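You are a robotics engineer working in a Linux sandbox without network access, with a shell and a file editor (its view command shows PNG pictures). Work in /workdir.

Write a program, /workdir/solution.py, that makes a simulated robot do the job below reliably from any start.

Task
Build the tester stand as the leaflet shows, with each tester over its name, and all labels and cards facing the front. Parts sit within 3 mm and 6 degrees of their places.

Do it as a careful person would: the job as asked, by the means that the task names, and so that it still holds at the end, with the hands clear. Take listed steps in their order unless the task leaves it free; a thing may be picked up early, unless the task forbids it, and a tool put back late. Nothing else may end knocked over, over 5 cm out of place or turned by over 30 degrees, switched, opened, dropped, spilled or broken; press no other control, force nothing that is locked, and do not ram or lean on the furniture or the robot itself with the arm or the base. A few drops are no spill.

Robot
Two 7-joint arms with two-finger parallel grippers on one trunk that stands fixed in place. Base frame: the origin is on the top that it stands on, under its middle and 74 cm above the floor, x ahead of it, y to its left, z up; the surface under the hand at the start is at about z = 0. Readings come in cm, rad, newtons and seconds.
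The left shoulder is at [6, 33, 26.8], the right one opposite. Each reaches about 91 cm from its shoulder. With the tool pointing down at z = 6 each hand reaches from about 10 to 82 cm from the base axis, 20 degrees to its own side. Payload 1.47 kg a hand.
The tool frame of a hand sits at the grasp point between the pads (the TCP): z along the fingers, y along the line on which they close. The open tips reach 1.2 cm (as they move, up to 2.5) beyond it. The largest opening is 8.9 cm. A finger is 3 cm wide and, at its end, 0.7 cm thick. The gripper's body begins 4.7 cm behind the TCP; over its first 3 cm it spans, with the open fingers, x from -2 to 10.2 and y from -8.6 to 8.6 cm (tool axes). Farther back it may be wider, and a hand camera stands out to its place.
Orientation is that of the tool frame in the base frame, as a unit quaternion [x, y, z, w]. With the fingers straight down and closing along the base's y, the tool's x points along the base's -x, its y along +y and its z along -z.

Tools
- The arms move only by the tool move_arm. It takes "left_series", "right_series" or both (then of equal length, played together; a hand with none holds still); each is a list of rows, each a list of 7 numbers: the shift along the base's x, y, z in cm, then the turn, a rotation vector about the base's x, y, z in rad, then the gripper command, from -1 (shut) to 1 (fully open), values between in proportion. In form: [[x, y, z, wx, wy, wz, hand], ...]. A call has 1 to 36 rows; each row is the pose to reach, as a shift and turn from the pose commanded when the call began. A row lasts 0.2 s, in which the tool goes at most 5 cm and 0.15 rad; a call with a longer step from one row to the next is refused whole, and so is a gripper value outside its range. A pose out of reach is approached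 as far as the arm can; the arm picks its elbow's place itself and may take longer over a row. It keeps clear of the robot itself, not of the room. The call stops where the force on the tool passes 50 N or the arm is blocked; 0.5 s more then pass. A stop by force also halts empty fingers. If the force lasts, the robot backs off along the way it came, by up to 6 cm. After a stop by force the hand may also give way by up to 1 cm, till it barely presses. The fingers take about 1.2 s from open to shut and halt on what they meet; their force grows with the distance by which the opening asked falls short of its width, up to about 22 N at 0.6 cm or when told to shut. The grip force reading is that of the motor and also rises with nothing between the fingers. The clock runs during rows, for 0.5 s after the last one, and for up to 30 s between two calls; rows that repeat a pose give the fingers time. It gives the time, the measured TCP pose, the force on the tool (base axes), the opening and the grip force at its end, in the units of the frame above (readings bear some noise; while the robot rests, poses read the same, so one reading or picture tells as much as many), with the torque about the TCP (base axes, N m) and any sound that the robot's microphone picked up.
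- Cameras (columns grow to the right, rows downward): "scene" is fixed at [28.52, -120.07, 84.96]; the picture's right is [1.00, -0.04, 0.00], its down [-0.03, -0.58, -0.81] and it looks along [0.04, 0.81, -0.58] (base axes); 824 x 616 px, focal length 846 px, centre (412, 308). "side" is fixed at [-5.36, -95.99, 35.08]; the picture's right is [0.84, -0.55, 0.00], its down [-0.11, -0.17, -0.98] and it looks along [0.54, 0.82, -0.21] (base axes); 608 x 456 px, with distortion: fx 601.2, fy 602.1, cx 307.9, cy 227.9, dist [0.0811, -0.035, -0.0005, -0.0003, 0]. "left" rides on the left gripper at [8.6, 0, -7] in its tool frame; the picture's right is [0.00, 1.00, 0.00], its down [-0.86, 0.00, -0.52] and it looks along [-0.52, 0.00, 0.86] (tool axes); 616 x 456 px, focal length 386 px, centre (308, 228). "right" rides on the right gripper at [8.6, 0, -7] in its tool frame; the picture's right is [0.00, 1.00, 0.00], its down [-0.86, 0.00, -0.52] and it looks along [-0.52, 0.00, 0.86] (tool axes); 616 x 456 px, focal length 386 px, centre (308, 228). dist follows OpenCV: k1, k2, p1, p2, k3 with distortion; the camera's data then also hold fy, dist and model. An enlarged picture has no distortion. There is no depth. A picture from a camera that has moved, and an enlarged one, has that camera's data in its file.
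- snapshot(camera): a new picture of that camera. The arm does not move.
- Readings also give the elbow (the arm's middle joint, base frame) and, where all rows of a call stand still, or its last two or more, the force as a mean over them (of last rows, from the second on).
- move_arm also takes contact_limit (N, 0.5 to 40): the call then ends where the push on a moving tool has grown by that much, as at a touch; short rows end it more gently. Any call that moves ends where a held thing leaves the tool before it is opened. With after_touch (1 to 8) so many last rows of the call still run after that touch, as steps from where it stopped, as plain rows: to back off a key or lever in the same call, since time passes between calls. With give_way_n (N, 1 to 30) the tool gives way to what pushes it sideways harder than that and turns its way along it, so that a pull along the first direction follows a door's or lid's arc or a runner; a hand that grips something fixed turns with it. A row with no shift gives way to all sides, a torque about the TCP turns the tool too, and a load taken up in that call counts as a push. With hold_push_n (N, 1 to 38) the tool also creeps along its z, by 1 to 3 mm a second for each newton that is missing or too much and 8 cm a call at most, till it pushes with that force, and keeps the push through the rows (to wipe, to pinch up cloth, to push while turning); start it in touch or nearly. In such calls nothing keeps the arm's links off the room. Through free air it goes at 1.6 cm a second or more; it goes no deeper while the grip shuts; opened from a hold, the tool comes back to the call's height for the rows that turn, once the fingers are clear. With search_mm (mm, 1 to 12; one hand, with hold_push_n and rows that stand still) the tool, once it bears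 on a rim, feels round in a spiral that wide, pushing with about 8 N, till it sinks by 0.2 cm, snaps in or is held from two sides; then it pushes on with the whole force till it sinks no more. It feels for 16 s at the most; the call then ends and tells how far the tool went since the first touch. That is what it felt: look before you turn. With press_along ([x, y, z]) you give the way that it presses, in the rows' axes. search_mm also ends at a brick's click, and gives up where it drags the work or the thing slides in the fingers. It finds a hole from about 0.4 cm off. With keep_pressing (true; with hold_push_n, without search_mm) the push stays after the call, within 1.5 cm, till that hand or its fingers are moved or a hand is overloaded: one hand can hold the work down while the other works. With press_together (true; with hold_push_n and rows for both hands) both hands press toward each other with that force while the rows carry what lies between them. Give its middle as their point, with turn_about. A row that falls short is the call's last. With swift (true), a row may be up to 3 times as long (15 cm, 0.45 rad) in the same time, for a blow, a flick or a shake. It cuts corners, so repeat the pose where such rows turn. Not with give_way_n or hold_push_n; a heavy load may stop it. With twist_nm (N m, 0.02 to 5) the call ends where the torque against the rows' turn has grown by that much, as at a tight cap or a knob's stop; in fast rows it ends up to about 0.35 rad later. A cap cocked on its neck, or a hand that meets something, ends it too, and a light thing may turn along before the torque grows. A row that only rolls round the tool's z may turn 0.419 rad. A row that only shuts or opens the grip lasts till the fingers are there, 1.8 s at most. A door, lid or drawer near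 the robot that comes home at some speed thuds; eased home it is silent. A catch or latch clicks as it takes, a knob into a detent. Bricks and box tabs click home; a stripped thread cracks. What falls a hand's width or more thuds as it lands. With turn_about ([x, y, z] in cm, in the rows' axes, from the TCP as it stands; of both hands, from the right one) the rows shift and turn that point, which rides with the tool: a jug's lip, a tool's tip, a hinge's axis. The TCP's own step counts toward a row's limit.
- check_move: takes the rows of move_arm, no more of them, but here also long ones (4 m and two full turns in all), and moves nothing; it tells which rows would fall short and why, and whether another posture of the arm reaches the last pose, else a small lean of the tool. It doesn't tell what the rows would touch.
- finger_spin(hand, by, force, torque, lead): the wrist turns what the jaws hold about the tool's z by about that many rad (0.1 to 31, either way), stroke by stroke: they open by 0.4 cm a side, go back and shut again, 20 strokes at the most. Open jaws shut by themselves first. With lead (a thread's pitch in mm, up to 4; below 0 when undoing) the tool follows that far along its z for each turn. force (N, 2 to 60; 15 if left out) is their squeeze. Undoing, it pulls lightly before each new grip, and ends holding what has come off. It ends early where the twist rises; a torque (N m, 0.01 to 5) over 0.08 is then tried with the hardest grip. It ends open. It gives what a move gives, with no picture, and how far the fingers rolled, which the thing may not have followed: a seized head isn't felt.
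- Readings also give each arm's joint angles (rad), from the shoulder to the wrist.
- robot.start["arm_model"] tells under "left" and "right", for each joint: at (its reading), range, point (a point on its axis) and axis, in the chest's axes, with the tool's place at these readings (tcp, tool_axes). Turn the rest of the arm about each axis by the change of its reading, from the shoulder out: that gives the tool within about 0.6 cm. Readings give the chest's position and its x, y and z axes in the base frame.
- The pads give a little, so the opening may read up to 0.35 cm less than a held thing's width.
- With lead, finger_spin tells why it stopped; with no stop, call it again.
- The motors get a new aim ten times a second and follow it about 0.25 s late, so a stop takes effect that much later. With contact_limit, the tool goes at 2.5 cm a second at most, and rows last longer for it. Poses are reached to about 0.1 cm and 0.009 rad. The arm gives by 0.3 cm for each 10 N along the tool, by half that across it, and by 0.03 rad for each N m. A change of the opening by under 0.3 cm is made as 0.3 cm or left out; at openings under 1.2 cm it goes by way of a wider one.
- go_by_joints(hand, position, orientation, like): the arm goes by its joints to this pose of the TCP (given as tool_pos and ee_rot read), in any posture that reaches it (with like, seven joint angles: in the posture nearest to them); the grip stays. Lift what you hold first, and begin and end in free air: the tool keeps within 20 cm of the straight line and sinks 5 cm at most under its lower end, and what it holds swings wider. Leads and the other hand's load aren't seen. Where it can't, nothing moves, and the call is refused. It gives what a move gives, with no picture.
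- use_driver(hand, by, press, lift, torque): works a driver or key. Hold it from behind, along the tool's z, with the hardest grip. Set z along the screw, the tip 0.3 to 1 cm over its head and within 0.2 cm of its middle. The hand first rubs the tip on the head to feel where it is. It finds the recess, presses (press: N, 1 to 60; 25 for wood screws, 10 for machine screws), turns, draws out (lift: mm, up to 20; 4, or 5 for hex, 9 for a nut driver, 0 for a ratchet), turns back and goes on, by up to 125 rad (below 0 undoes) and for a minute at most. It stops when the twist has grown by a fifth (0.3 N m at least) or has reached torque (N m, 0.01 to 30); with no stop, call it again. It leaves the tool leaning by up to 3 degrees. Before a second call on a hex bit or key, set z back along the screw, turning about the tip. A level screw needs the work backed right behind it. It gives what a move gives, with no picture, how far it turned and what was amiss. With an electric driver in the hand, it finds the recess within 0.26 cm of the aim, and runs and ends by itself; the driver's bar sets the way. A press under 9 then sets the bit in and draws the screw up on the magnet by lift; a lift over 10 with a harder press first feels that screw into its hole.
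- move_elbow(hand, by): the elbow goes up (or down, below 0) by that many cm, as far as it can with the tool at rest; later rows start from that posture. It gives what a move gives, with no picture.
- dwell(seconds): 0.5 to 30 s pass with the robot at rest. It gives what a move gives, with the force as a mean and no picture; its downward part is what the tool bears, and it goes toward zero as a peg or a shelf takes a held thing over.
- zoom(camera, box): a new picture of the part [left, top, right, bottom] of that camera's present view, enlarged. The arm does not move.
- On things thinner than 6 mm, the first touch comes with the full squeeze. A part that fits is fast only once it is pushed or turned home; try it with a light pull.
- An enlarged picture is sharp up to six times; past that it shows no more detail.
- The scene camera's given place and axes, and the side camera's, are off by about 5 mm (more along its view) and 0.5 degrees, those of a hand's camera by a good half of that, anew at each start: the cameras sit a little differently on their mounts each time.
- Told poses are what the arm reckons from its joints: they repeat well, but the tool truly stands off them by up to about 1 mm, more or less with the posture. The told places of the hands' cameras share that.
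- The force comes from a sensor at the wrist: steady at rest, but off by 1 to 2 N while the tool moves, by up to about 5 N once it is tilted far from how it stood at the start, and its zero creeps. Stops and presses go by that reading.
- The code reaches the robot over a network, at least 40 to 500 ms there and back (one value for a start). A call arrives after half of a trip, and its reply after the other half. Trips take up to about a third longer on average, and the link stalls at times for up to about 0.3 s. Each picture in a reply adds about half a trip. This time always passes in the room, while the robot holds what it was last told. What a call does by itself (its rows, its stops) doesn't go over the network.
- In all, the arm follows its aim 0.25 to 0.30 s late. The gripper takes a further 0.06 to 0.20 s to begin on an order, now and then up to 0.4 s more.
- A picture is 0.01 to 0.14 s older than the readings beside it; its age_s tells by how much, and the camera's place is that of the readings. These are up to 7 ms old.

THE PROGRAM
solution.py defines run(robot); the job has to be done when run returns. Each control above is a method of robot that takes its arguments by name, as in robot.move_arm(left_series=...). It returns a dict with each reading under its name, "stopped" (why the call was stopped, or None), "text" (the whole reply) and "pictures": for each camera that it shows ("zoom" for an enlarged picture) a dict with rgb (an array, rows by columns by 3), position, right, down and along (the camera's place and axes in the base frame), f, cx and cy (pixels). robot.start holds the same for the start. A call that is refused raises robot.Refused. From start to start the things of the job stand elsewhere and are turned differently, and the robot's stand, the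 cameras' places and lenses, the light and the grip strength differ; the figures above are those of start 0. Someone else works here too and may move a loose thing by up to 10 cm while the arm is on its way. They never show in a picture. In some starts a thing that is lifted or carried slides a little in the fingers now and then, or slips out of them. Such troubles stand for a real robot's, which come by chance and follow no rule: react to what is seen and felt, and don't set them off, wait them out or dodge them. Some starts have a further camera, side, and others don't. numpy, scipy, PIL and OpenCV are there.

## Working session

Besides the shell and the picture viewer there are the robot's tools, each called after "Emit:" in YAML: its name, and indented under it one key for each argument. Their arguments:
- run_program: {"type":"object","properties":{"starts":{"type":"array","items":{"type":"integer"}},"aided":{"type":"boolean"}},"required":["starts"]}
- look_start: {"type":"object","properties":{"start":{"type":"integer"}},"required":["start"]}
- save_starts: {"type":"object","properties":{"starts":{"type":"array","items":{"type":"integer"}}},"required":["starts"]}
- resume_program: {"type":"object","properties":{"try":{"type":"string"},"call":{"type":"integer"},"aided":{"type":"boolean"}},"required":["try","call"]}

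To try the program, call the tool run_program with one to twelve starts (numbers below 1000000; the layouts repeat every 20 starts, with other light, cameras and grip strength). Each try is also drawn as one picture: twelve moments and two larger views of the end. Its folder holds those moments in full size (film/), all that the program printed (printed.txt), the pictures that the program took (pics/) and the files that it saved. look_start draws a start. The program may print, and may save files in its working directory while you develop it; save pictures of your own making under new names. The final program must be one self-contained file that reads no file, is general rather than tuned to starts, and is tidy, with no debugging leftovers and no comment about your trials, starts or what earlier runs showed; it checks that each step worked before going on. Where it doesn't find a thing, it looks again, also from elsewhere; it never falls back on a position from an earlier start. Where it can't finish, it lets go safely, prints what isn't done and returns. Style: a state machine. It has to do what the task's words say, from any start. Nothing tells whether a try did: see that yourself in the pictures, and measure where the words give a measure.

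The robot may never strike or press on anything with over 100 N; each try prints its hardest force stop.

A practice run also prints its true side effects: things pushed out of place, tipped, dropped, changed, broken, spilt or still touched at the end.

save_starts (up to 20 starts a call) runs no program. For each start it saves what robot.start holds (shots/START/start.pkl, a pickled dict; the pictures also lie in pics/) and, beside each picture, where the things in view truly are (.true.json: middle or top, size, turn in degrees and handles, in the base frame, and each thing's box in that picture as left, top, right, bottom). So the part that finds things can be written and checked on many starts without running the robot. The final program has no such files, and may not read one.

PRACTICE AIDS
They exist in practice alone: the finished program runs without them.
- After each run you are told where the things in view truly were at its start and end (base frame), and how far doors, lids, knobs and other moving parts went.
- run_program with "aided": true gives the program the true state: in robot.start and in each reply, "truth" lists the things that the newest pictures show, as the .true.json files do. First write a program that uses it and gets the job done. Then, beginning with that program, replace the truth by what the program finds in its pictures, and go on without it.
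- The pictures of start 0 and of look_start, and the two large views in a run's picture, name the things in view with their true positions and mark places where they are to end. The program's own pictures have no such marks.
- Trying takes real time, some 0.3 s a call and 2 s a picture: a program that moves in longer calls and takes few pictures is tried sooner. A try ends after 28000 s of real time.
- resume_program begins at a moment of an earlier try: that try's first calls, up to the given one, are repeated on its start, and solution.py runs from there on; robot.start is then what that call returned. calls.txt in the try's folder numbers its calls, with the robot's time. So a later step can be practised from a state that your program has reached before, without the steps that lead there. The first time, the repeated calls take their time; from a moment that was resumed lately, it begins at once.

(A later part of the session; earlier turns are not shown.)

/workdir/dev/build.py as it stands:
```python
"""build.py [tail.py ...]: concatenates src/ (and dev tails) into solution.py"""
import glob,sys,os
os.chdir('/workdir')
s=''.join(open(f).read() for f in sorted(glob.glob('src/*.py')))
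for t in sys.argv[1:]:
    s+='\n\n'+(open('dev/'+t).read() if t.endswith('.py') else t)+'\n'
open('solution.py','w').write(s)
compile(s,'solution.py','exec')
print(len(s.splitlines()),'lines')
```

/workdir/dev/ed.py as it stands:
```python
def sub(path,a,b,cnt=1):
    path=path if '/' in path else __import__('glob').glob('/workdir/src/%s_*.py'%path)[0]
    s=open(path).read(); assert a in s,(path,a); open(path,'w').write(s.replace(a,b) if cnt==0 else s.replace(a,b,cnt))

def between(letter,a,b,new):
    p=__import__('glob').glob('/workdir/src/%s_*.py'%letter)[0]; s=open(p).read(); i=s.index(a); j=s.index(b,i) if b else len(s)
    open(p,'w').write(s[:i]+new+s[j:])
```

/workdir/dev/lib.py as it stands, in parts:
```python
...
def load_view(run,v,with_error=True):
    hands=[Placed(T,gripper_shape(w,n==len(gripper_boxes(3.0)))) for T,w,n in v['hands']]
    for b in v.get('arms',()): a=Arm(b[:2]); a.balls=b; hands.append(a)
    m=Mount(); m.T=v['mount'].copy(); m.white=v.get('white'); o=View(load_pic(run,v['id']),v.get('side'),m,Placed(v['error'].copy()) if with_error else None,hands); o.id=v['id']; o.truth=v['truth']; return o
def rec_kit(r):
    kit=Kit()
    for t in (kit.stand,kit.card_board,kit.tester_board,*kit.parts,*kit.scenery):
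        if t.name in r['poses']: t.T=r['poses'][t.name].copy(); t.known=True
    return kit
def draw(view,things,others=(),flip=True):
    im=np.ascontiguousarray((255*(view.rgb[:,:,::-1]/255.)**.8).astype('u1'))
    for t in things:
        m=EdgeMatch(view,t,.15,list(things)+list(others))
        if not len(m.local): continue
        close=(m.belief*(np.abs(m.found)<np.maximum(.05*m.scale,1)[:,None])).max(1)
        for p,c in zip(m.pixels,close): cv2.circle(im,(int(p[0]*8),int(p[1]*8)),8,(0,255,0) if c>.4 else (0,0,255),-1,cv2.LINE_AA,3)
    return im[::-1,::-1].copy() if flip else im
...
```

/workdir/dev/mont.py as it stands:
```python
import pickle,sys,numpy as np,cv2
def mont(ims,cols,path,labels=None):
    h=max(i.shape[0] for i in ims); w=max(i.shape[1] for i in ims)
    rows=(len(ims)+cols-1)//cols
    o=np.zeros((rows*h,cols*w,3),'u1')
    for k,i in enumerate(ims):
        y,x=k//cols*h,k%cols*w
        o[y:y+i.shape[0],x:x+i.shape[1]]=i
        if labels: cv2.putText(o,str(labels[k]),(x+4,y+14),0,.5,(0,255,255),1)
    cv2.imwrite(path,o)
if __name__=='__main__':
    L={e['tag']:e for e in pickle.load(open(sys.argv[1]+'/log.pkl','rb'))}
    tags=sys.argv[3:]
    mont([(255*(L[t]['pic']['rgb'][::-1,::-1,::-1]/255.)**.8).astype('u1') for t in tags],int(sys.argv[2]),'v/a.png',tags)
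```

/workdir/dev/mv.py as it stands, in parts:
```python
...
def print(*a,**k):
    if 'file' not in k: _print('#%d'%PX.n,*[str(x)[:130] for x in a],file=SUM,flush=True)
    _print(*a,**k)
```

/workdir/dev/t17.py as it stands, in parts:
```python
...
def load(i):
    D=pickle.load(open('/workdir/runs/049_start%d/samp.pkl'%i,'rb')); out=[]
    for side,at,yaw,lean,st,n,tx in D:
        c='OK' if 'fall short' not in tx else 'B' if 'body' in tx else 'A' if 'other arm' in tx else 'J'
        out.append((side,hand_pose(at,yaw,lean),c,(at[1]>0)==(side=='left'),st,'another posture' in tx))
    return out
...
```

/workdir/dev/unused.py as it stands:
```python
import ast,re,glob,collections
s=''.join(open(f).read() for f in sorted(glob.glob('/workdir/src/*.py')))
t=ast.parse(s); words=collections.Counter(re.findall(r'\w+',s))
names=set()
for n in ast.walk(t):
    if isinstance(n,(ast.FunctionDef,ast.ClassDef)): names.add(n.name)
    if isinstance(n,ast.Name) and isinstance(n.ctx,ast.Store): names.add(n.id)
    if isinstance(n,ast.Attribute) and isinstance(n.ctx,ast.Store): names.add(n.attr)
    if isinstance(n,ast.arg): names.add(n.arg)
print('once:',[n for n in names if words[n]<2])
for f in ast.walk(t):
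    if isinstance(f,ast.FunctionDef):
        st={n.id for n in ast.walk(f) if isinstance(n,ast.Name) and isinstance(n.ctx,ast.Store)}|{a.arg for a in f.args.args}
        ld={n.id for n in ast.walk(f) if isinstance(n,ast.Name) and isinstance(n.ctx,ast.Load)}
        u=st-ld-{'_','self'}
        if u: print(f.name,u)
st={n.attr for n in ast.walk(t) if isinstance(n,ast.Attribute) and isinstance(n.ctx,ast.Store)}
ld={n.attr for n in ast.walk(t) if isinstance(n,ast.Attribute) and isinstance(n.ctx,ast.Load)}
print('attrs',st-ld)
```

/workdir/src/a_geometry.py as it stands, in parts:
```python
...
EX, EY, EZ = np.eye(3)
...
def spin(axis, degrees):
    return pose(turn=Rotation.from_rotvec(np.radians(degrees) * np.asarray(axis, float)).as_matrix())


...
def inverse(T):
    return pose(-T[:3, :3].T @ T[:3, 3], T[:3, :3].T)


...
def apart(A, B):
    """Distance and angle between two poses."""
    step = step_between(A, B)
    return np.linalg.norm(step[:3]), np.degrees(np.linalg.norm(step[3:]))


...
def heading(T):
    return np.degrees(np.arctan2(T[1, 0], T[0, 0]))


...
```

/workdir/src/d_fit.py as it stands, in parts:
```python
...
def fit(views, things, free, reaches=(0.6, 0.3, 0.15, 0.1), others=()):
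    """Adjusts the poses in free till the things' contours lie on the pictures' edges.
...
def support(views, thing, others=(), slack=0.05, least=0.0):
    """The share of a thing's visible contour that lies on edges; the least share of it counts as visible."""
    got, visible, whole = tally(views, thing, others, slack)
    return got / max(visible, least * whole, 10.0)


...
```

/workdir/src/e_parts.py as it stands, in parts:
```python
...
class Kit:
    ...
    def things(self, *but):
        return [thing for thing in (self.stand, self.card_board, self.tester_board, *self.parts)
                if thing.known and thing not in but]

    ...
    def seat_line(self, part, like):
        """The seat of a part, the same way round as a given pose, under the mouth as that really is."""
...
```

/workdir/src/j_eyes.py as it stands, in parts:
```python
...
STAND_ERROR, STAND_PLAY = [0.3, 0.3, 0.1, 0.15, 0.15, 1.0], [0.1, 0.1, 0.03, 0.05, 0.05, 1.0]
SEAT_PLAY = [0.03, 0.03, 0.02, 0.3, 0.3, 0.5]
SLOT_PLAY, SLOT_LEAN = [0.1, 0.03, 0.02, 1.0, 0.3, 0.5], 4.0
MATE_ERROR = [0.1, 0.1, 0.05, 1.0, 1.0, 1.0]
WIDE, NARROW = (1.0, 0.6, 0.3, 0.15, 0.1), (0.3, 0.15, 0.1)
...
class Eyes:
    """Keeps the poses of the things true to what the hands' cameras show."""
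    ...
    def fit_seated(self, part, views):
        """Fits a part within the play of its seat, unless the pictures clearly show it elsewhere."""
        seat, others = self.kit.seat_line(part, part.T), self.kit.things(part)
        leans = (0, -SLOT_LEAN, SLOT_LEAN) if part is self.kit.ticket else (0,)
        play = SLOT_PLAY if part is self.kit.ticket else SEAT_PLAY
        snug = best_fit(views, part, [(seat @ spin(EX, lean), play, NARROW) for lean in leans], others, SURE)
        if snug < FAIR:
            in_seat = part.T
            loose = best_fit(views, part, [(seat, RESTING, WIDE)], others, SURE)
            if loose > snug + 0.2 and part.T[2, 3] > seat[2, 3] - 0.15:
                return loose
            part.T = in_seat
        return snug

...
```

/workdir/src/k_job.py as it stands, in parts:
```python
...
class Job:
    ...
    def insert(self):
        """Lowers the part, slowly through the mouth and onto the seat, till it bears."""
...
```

View /workdir/v/end.png

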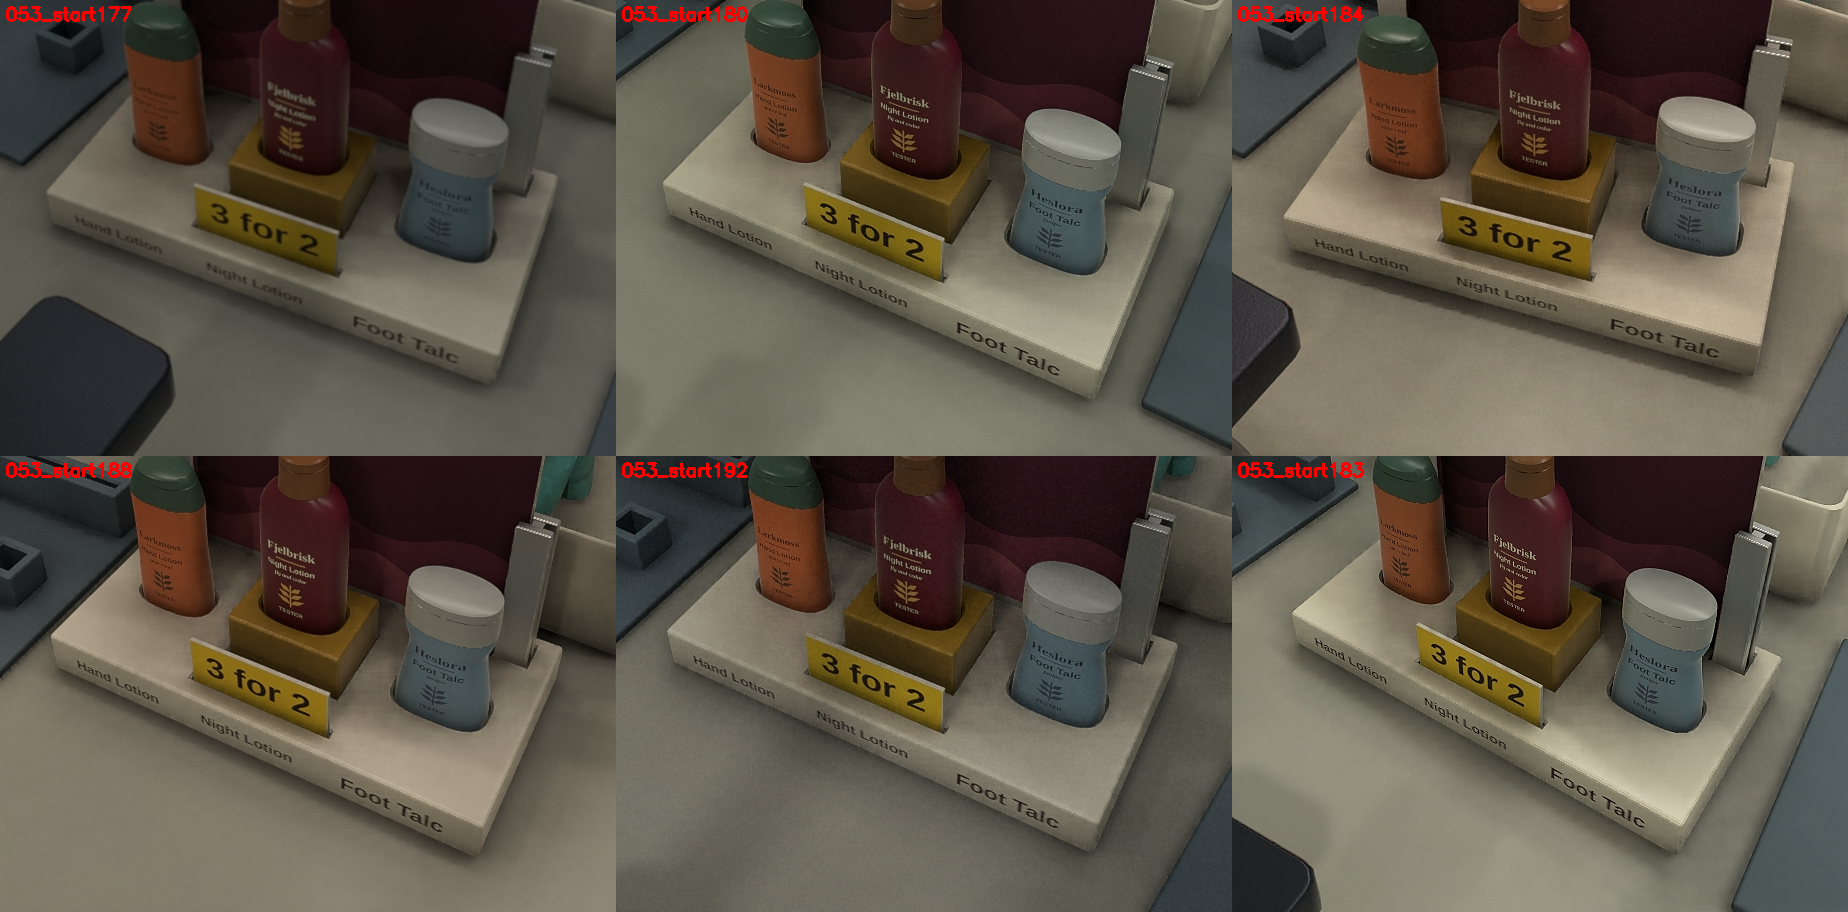

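```bash
cd /workdir; cat > dev/y1.py <<'E'
from lib import *
run='runs/053_start177'; R=pickle.load(open(run+'/rec.pkl','rb')); ims=[]; lab=[]
for r in R:
    if 'night lotion' in r['things'] and r['tag'] in('measure_load','measure_seated','check_load','track') and r['n']>425:
        kit=rec_kit(r); p=kit.testers[0]; V=[load_view(run,v) for v in r['views']]; T0=p.T.copy(); o=[]
        for y in (-6,0,6):
            p.T=T0@spin(EZ,y); fit(V,[p],{p:[.1,.1,.1,1,1,10]},NARROW,kit.things(p)); o.append('%.1f/%.2f'%(heading(p.T),support(V,p,kit.things(p))))
        print(r['n'],r['tag'],len(V),'believed %.1f'%heading(T0),o)
        if r['n']==469:
            p.T=T0
            for v in V: ims.append(draw(v,[p],kit.things())); lab.append(v.id)
mont(ims,3,'v/a.png',lab)
E
python3 dev/y1.py; sed -n 1,175p src/b_shapes.py | grep -n "class Bottle" ; awk '/class Bottle/{f=1} /^class Arm|^def gripper/{f=0} f' src/b_shapes.py | head -90
```

```text
428 track 1 believed -120.8 ['-120.7/0.99', '-120.5/0.98', '-120.4/0.99']
432 track 1 believed -120.6 ['-121.8/0.99', '-121.6/0.99', '-121.4/0.99']
438 check_load 1 believed -121.4 ['-121.6/1.00', '-121.4/1.00', '-121.3/1.00']
453 measure_load 6 believed -83.6 ['-84.0/0.89', '-83.8/0.89', '-83.8/0.89']
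469 measure_load 6 believed -84.2 ['-84.3/0.91', '-84.3/0.92', '-84.2/0.91']
481 measure_seated 4 believed -83.9 ['-84.4/0.95', '-84.4/0.96', '-84.3/0.96']
597 measure_seated 12 believed -83.7 ['-88.2/0.93', '-88.0/0.93', '-87.2/0.93']
1086 measure_seated 18 believed -83.7 ['-88.0/0.94', '-87.8/0.94', '-87.4/0.94']
147:class Bottle:
class Bottle:
    """A shape with oval sections, given as rows of height, half width and half depth."""

    def __init__(self, sections, power, cap_from, cap_power):
        self.sections = np.array(sections, float)
        self.power, self.cap_from, self.cap_power = power, cap_from, cap_power
        top = self.sections[-1, 0]
        corner = np.array([*self.sections[:, 1:].max(axis=0), top])
        self.bounds = corner * [-1, -1, 0], corner
        self.boxes = [self.bounds]
        run = np.r_[0, np.cumsum(np.linalg.norm(np.diff(self.sections, axis=0), axis=1))]
        stops = np.linspace(0, run[-1], int(top / 0.1))
        z, a, b = (np.interp(stops, run, column)[:, None] for column in self.sections.T)
        angles = np.linspace(0, 2 * np.pi, 64, endpoint=False)
        rings = oval(a, b, self.power_at(z), angles)
        self.skin = np.dstack([rings, np.broadcast_to(z, rings.shape[:2])])
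        around = np.roll(self.skin, -1, 1) - np.roll(self.skin, 1, 1)
        self.normals = unit(np.cross(around, np.gradient(self.skin, axis=0)))
        self.normals[0], self.normals[-1] = -EZ, EZ
        a, b = self.half_widths(cap_from)
        self.seam = np.c_[oval(a, b, self.power_at(cap_from), angles[::2]), np.full(32, cap_from)]

    def power_at(self, z):
        return np.interp(z, [self.cap_from - 1, self.cap_from], [self.power, self.cap_power])

    def half_widths(self, z):
        return (np.interp(z, self.sections[:, 0], self.sections[:, i]) for i in (1, 2))

    def contour(self, eye, focal):
        facing = dot(self.normals, unit(eye - self.skin))
        points, across, weights = [], [], []
        for axis, weight in ((0, 0.7), (1, 0.4)):
            ahead = [np.roll(v, -1, axis) for v in (facing, self.skin, self.normals)]
            turns = facing * ahead[0] < 0
            turns[-1] &= axis == 1
            share = (facing[turns] / (facing[turns] - ahead[0][turns]))[:, None]
            points.append(self.skin[turns] * (1 - share) + ahead[1][turns] * share)
            across.append(unit(self.normals[turns] * (1 - share) + ahead[2][turns] * share))
            weights.append(np.full(len(share), weight))
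        tangent, ray = unit(np.roll(self.seam, -1, 0) - np.roll(self.seam, 1, 0)), unit(eye - self.seam)
        front = dot(np.cross(tangent, EZ), ray) > 0.15
        points.append(self.seam[front])
        across.append(unit(np.cross(ray, tangent))[front])
        weights.append(np.ones(front.sum()))
        points, across, weights = (np.concatenate(v) for v in (points, across, weights))
        keep = ~self.hides(points, eye, -0.05)
        return points[keep], across[keep], weights[keep]

    def hides(self, points, eye, margin):
        low, high = self.bounds
        enter, leave = box_span(points, eye - points, low - margin, high + margin)
        enter = np.maximum(enter, 0)
        hidden = enter < leave
        t = np.linspace(enter[hidden], leave[hidden], 24)[..., None]
        x, y, z = np.moveaxis(points[hidden] + t * (eye - points[hidden]), -1, 0)
        a, b = (np.maximum(w + margin, 1e-3) for w in self.half_widths(z))
        power = self.power_at(z)
        hidden[hidden] = (np.abs(x / a) ** power + np.abs(y / b) ** power < 1).any(axis=0)
        return hidden

    def distance(self, points):
        x, y, z = np.moveaxis(points, -1, 0)
        a, b = self.half_widths(np.clip(z, 0.3, self.bounds[1][2] - 0.3))
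        power = self.power_at(z)
        level = np.maximum((np.abs(x / a) ** power + np.abs(y / b) ** power) ** (1 / power), 1e-6)
        beyond = np.stack([0.9 * np.hypot(x, y) * (1 - 1 / level), np.maximum(-z, z - self.bounds[1][2])])
        return np.linalg.norm(np.maximum(beyond, 0), axis=0) + np.minimum(beyond.max(axis=0), 0)

    def hull(self):
        return np.vstack([self.skin[:-1:8, ::4].reshape(-1, 3), self.skin[-1, ::4]])

    def surface(self, eye):
        points, normals = (v[4::6, ::5].reshape(-1, 3) for v in (self.skin, self.normals))
        points = points[dot(normals, unit(eye - points)) > 0.35]
        return points[~self.hides(points, eye, -0.05)]

    def face_depth(self, x, z):
        a, b = self.half_widths(z)
        return b * np.maximum(1 - np.abs(x / a) ** self.power, 0) ** (1 / self.power)


OPEN = 8.9
WRIST = 24.7
CAMERA_BOXES = [((3.5, -0.6, -12.8), (8.2, 0.6, -9.0)), ((8.4, -1.2, -7.1), (9.9, 1.2, -6.5)),
                ((7.5, -1.2, -7.8), (10.3, 1.2, -7.1)), ((7.5, -1.2, -9.9), (10.7, 1.2, -7.8))]


def finger_tip(width):
    """How far the finger tips reach beyond the TCP at an opening."""
    return np.sqrt(5.5 ** 2 - (width / 2 - 0.82) ** 2) - 3.0
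```

```bash
cd /workdir; awk '/^#481 .*LOCATE/{f=1} /^#579|^#60[0-9]/{f=0} f' runs/053_start177/log.txt | grep -v "short\|stand " | cut -c1-180 | head -40; awk '$1>=515 && $1<=545' runs/053_start177/arm.txt | cut -c1-90
cat > dev/y2.py <<'E'
from lib import *
TR={'053_start177':(-84,-88,-85,-85),'053_start180':(-88,-86,-88,-88),'053_start182':(-95,-96,-96,-95),'053_start183':(-93,-95,-94,-93),'053_start184':(-78,-80,-78,-78),
'053_start187':(-79,-79,-81,-78),'053_start188':(-88,-89,-89,-89),'053_start189':(-97,-98,-96,-96),'053_start191':(-76,-75,-77,-75),'053_start192':(-89,-87,-90,-89),'053_start193':(-92,-93,-93,-92),'053_start194':(-100,-101,-100,-100),
'052_start171':(-76,-76,-77,-75),'052_start173':(-92,-93,-92,-92),'052_start174':(-100,-100,-102,-101),'052_start181':(-97,-94,-96,-96),'052_start185':(-89,-89,-89,-87),'052_start186':(-97,-98,-98,-97)}
E_=[]
for k,t in TR.items():
    run='runs/'+k; R=pickle.load(open(run+'/rec.pkl','rb')); r=[r for r in R if r['tag']=='measure_seated'][-1]
    kit=rec_kit(r); V=[load_view(run,v) for v in r['views']]; o=[]
    for p,tr in zip(kit.testers,t[1:]):
        T0=p.T.copy(); row=[heading(T0)-tr]
        for pr in ([.03,.03,.02,.3,.3,3],[.05,.05,.02,.6,.6,3]):
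            p.T=kit.stand.T@p.seat; fit(V,[p],{p:pr},NARROW,kit.things(p)); row.append(heading(p.T)-tr)
        p.T=T0; o.append(np.round(row,1)); E_.append(row)
    print(k,'stand %.1f'%(heading(kit.stand.T)-t[0]),*o)
print(np.std(E_,0),np.abs(E_).max(0))
E
python3 dev/y2.py
```

```text
#481 t=664 rt=696 LOCATE foot talc
    #487 track foot talc right -> True [ 27.95 -17.6    0.67] y77.7 t0.2  sup [0.98]
    #490 track foot talc right -> True [ 27.88 -17.57   0.61] y77.6 t0.2  sup [0.94]
    #490 ink foot talc 0.004
#490 t=678 rt=704 MAKE_PLAN foot talc
  plan left cost 3.1 w 4.1 yaw -12>-180 lean -0 relay [ 14.22 -11.44   0.  ] y-90.0 t0.0
#525 t=683 rt=752 APPROACH foot talc
    #529 track foot talc left -> True [ 27.92 -17.64   0.69] y77.3 t0.1  sup [0.96]
#530 t=705 rt=757 TAKE foot talc
      #532 move_arm left [27.95, -17.64, 8.59] F [-1.0, 0.1, -0.4] w 5.92  
    #533 track foot talc left -> True [ 27.88 -17.63   0.68] y77.4 t0.1  sup [0.99]
  width 4.08 held-nominal [-0.03  0.03  0.01 -0.13 -0.27 -0.17]
#536 t=715 rt=761 LIFT foot talc
      #537 move_arm left [27.88, -17.66, 11.83] F [-0.5, -0.2, -1.0] w 4.08  
    #539 check_load foot talc left -> True [ 27.85 -17.65   3.9 ] y76.9 t0.5  sup [0.97]
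#539 t=718 rt=764 CARRY foot talc
      #541 move_arm left [27.84, -17.68, 14.2] F [-0.6, -0.1, -0.6] w 0.0 stopped in row 5 (left hand): the held thing left the tool; the commanded p 
  TROUBLE the left hand was stopped on its way: stopped in row 5 (left hand): the held thing left the tool; the commanded pose is now the measured one
#541 t=719 rt=766 RECOVER foot talc
      #543 move_arm left [27.88, -17.7, 22.0] F [-0.2, 0.0, -0.7] w 5.08  
#543 t=725 rt=768 ASSESS foot talc
    #552 search basket -> True [37.19  3.84  0.03] y-90.0 t0.7  sup 0.95 cpu 2
    #566 search leaflet -> True [ 44.13 -38.9    0.13] y-78.3 t0.5  sup 0.99 cpu 2
    #579 search foot talc -> True [ 29.21 -14.58   3.01] y24.4 t95.5  sup 0.84 cpu 43
    #597 measure_seated right post  -> True [27.77 -7.06  0.43] y-84.6 t0.0  sup 0.8
    #597 measure_seated left post  -> True [25.82 11.2   0.42] y-83.5 t0.1  sup 0.83
    #597 measure_seated header card  -> True [26.76  2.01  2.46] y-84.0 t0.0  sup 0.92
    #597 measure_seated plinth  -> True [22.42  1.58  1.62] y-83.8 t0.1  sup 0.87
    #597 measure_seated night lotion  -> True [22.51  1.59  3.36] y-83.7 t0.2  sup 0.93
#597 t=838 rt=934 CHOOSE foot talc
#597 t=838 rt=934 LOCATE foot talc
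    #600 track foot talc right -> True [ 29.26 -14.59   2.7 ] y24.3 t94.6  sup [0.91]
    #611 inspect foot talc  -> None [ 29.23 -14.56   2.97] y17.6 t94.7  sup [0.97, 0.87, 0.95]
    #614 track foot talc right -> True [ 29.17 -14.55   2.76] y16.6 t95.2  sup [1.0]
    #614 ink foot talc 0.006
#614 t=872 rt=953 MAKE_PLAN foot talc
  plan left cost 10.6 w 2.6 yaw 63>135 lean 90 relay [ 30.71 -23.44   2.74] y0.0 t90.0
#639 t=879 rt=1048 APPROACH foot talc
    #643 track foot talc left -> True [ 29.25 -14.63   2.89] y-159.5 t95.3  sup [0.88]
#644 t=920 rt=1053 TAKE foot talc
526 move_arm left [34.04, 47.8, 39.98] yaw 60 q [  31  -41  -36  114  -23  100 -122] elbow
528 move_arm left [27.9, -17.53, 14.56] yaw -12 q [  65   20    1  105   -1   55 -125] elb
531 move_arm left [27.89, -17.63, 14.66] yaw -13 q [  65   20    2  105   -1   55 -125] el
532 move_arm left [27.95, -17.64, 8.59] yaw -13 q [  65   25    2  108   -1   47 -125] elb
534 move_arm left [27.85, -17.67, 8.64] yaw -13 q [  65   25    2  108   -1   47 -125] elb
536 move_arm left [27.89, -17.65, 8.65] yaw -13 q [  64   25    3  107   -1   47 -125] elb
537 move_arm left [27.88, -17.66, 11.83] yaw -13 q [  64   23    3  106   -1   52 -125] el
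541 move_arm left [27.84, -17.68, 14.2] yaw -13 q [  63   21    3  105   -1   55 -125] elb
542 move_arm left [27.84, -17.69, 14.19] yaw -13 q [  63   21    3  105   -1   55 -125] el
543 move_arm left [27.88, -17.7, 22.0] yaw -13 q [  63   16    5   98   -1   66 -125] elbo
545 move_arm left [29.68, 9.37, 33.3] yaw -45 q [  56  -28   -8  126   -4   82 -176] elbow
053_start177 stand 0.1 [4.3 1.4 0.3] [ 0.3 -0.2 -0.3] [1.2 1.2 1.2]
053_start180 stand 0.4 [-1.4 -1.  -0.7] [-0.7 -1.1 -1.1] [-0.1 -0.3 -0.3]
053_start182 stand -0.2 [ 0.1 -1.  -0.7] [0.5 0.3 0.4] [-0.2 -0.2 -0.2]
053_start183 stand -0.4 [1.7 1.4 1.2] [0.7 0.8 0.8] [-0.1  0.   0.1]
053_start184 stand -0.1 [ 0.4 -1.7 -1.7] [0.1 0.2 0.2] [-1.3 -1.8 -1.7]
053_start187 stand -0.7 [-0.4 -0.2 -0.2] [1.4 1.3 1.3] [-0.5  0.2  0.2]
053_start188 stand -0.5 [0.9 2.3 1.5] [0.6 0.6 0.5] [1.  1.2 1.2]
053_start189 stand 0.6 [1.4 1.3 1.2] [-0.8 -0.9 -1. ] [0.1 0.3 0.3]
053_start191 stand -0.5 [-2.1 -3.1 -2.7] [-0.2 -0.5 -0.5] [-1.1 -0.8 -0.8]
053_start192 stand 0.1 [-1.7 -1.4 -1.3] [ 0.1 -0.3 -0.3] [-0.  -0.1 -0.1]
053_start193 stand 0.3 [ 1.  -0.3  0.1] [0.5 0.2 0.2] [0.3 0.2 0.3]
053_start194 stand 0.2 [1.2 1.  1. ] [-0.1 -0.4 -0.4] [0.8 1.  1. ]
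052_start171 stand -0.7 [-0.8 -0.7 -1.1] [-0.1 -0.3 -0.3] [-1.1 -0.7 -0.8]
052_start173 stand 0.1 [ 0.5 -1.1 -0.6] [0.2 0.2 0.2] [0.8 1.1 1.1]
052_start174 stand 0.3 [-0.1 -0.9 -0.3] [ 0.7 -0.4 -0.5] [1.5 1.6 1.5]
052_start181 stand 0.1 [-1.5 -0.3 -0.3] [-1.2 -1.3 -1.4] [-0.9 -0.9 -0.9]Traceback (most recent call last):
  File "/workdir/dev/y2.py", line 8, in <module>
    kit=rec_kit(r); V=[load_view(run,v) for v in r['views']]; o=[]
                       ~~~~~~~~~^^^^^^^
  File "/workdir/dev/lib.py", line 36, in load_view
    m=Mount(); m.T=v['mount'].copy(); m.white=v.get('white'); o=View(load_pic(run,v['id']),v.get('side'),m,Placed(v['error'].copy()) if with_error else None,hands); o.id=v['id']; o.truth=v['truth']; return o
                                                                     ~~~~~~~~^^^^^^^^^^^^^
  File "/workdir/dev/lib.py", line 31, in load_pic
    id=pic_map(run)[int(id.split('_')[0])]
       ~~~~~~~~~~~~^^^^^^^^^^^^^^^^^^^^^^^
KeyError: 1395
```

```bash
cd /workdir; python3 - <<'E'
import sys
sys.path.insert(0,'/workdir/dev')
from ed import *
sub('j','SEAT_PLAY = [0.03, 0.03, 0.02, 0.3, 0.3, 0.5]\n','SEAT_PLAY, POCKET_PLAY = [0.03, 0.03, 0.02, 0.3, 0.3, 0.5], [0.05, 0.05, 0.02, 0.6, 0.6, 3.0]\n')
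sub('j','play = SLOT_PLAY if part is self.kit.ticket else SEAT_PLAY','play = SLOT_PLAY if part is self.kit.ticket else POCKET_PLAY if part in self.kit.testers else SEAT_PLAY')
E
cat > dev/y3.py <<'E'
from lib import *
rows=[]
for run in sorted(glob.glob('runs/05[23]_*')+glob.glob('runs/043_*')):
    try: R=pickle.load(open(run+'/rec.pkl','rb'))
    except Exception: continue
    for r in R:
        if r['tag']!='measure_seated' or not r['views']: continue
        kit=rec_kit(r); ps=[p for p in kit.testers if p.name in r['things']]
        if not ps: continue
        try: V=[load_view(run,v) for v in r['views']]
        except Exception: continue
        for p in kit.parts:
            if p.known and apart(p.T,kit.stand.T@p.seat)[0]<.5: p.on_stand=inverse(kit.stand.T)@p.T
        e=Eyes(None,kit,None)
        for p in ps:
            s=e.fit_seated(p,V); d,a=apart(p.T,kit.seat_line(p,p.T)); rows.append((a,d,s,run[5:],r['n'],p.name,len(V)))
A=np.array([r[:3] for r in rows]); print(len(A),'angle pct',np.percentile(A[:,0],[50,90,99,100]),'dist',np.percentile(A[:,1],[50,90,100]),'sup min',A[:,2].min())
for r in sorted(rows)[-8:]: print('%.1f %.2f %.2f'%r[:3],*r[3:])
E
time python3 dev/y3.py
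```

```text
206 angle pct [0.74 1.73 3.67 4.23] dist [0.06 0.15 0.23] sup min 0.817848207739044
2.5 0.06 0.87 043_start164 455 night lotion 4
2.6 0.06 0.97 043_start152 610 foot talc 4
2.6 0.23 0.92 052_start181 757 night lotion 18
2.9 0.11 0.93 052_start174 787 foot talc 18
3.6 0.14 0.97 053_start184 980 night lotion 18
3.7 0.19 0.92 053_start177 597 night lotion 12
4.0 0.20 0.93 053_start177 1086 night lotion 18
4.2 0.15 0.92 043_start164 736 night lotion 18
real	2m6.477s
user	2m5.486s
sys	0m0.401s
```

```bash
cd /workdir; sed -i 's/^rows=\[\]/rows=[]; POCKET_PLAY[:]=eval(sys.argv[1])/' dev/y3.py; (python3 dev/y3.py "[.03,.03,.02,.3,.3,.5]" > v/y_a.txt &  python3 dev/y3.py "[.03,.03,.02,.5,.5,2.5]" > v/y_b.txt; wait); cat v/y_a.txt v/y_b.txt
```

```text
206 angle pct [0.42 0.93 1.48 1.61] dist [0.06 0.12 0.2 ] sup min 0.821780557223748
1.2 0.04 0.98 043_start157 547 foot talc 4
1.2 0.06 0.96 043_start155 699 night lotion 18
1.3 0.05 0.98 053_start184 980 hand lotion 18
1.4 0.04 0.98 043_start152 610 foot talc 4
1.5 0.06 0.95 043_start164 736 hand lotion 18
1.5 0.20 0.91 052_start181 757 night lotion 18
1.6 0.11 0.95 053_start184 980 night lotion 18
1.6 0.08 0.92 052_start174 787 foot talc 18
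206 angle pct [0.72 1.75 3.09 3.7 ] dist [0.06 0.12 0.2 ] sup min 0.8050266591451131
2.2 0.05 0.87 043_start164 455 night lotion 4
2.3 0.07 0.99 052_start176 653 hand lotion 4
2.5 0.20 0.91 052_start181 757 night lotion 18
2.5 0.04 0.97 043_start152 610 foot talc 4
2.8 0.10 0.93 052_start174 787 foot talc 18
3.1 0.17 0.92 053_start177 1086 night lotion 18
3.6 0.12 0.91 043_start164 736 night lotion 18
3.7 0.12 0.96 053_start184 980 night lotion 18
```

```bash
cd /workdir; sed -i 's/\[0.05, 0.05, 0.02, 0.6, 0.6, 3.0\]/[0.03, 0.03, 0.02, 0.5, 0.5, 2.5]/' src/j_eyes.py; grep -n POCKET_PLAY src/*; python3 dev/build.py; awk 'length>120' solution.py; python3 dev/unused.py; grep -n "open(\|pickle\|truth\|import " solution.py; grep -n "#" solution.py; cp -r src old/src_054; md5sum solution.py
```

```text
src/j_eyes.py:15:SEAT_PLAY, POCKET_PLAY = [0.03, 0.03, 0.02, 0.3, 0.3, 0.5], [0.03, 0.03, 0.02, 0.5, 0.5, 2.5]
src/j_eyes.py:314:        play = SLOT_PLAY if part is self.kit.ticket else POCKET_PLAY if part in self.kit.testers else SEAT_PLAY
2616 lines
once: []
surface {'eye'}
face_depth {'z'}
contour {'focal'}
paint {'T'}
attrs set()
7:import collections
8:import contextlib
9:import functools
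10:import itertools
11:from dataclasses import dataclass
13:import cv2
14:import numpy as np
15:from scipy.spatial.transform import Rotation
21:# ---------------------------------------------------------------- rigid motions
22:# A pose is a 4 x 4 matrix in cm; angles are in degrees unless named otherwise.
107:# ---------------------------------------------------------------- shapes
108:# A shape's frame lies in the middle of its foot: x to the right as seen from the front,
109:# y to the back, z up.
392:# ---------------------------------------------------------------- fitting shapes to pictures
598:# ---------------------------------------------------------------- the kit
607:# Colours as shares of the stand's white.
1014:# ---------------------------------------------------------------- the robot
1208:# ---------------------------------------------------------------- finding things
1410:# ---------------------------------------------------------------- planning
1837:# ---------------------------------------------------------------- getting about
1940:# ---------------------------------------------------------------- looking
2272:# ---------------------------------------------------------------- the job
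e825fb6d867a4fc67b68221da458f013  solution.py
```

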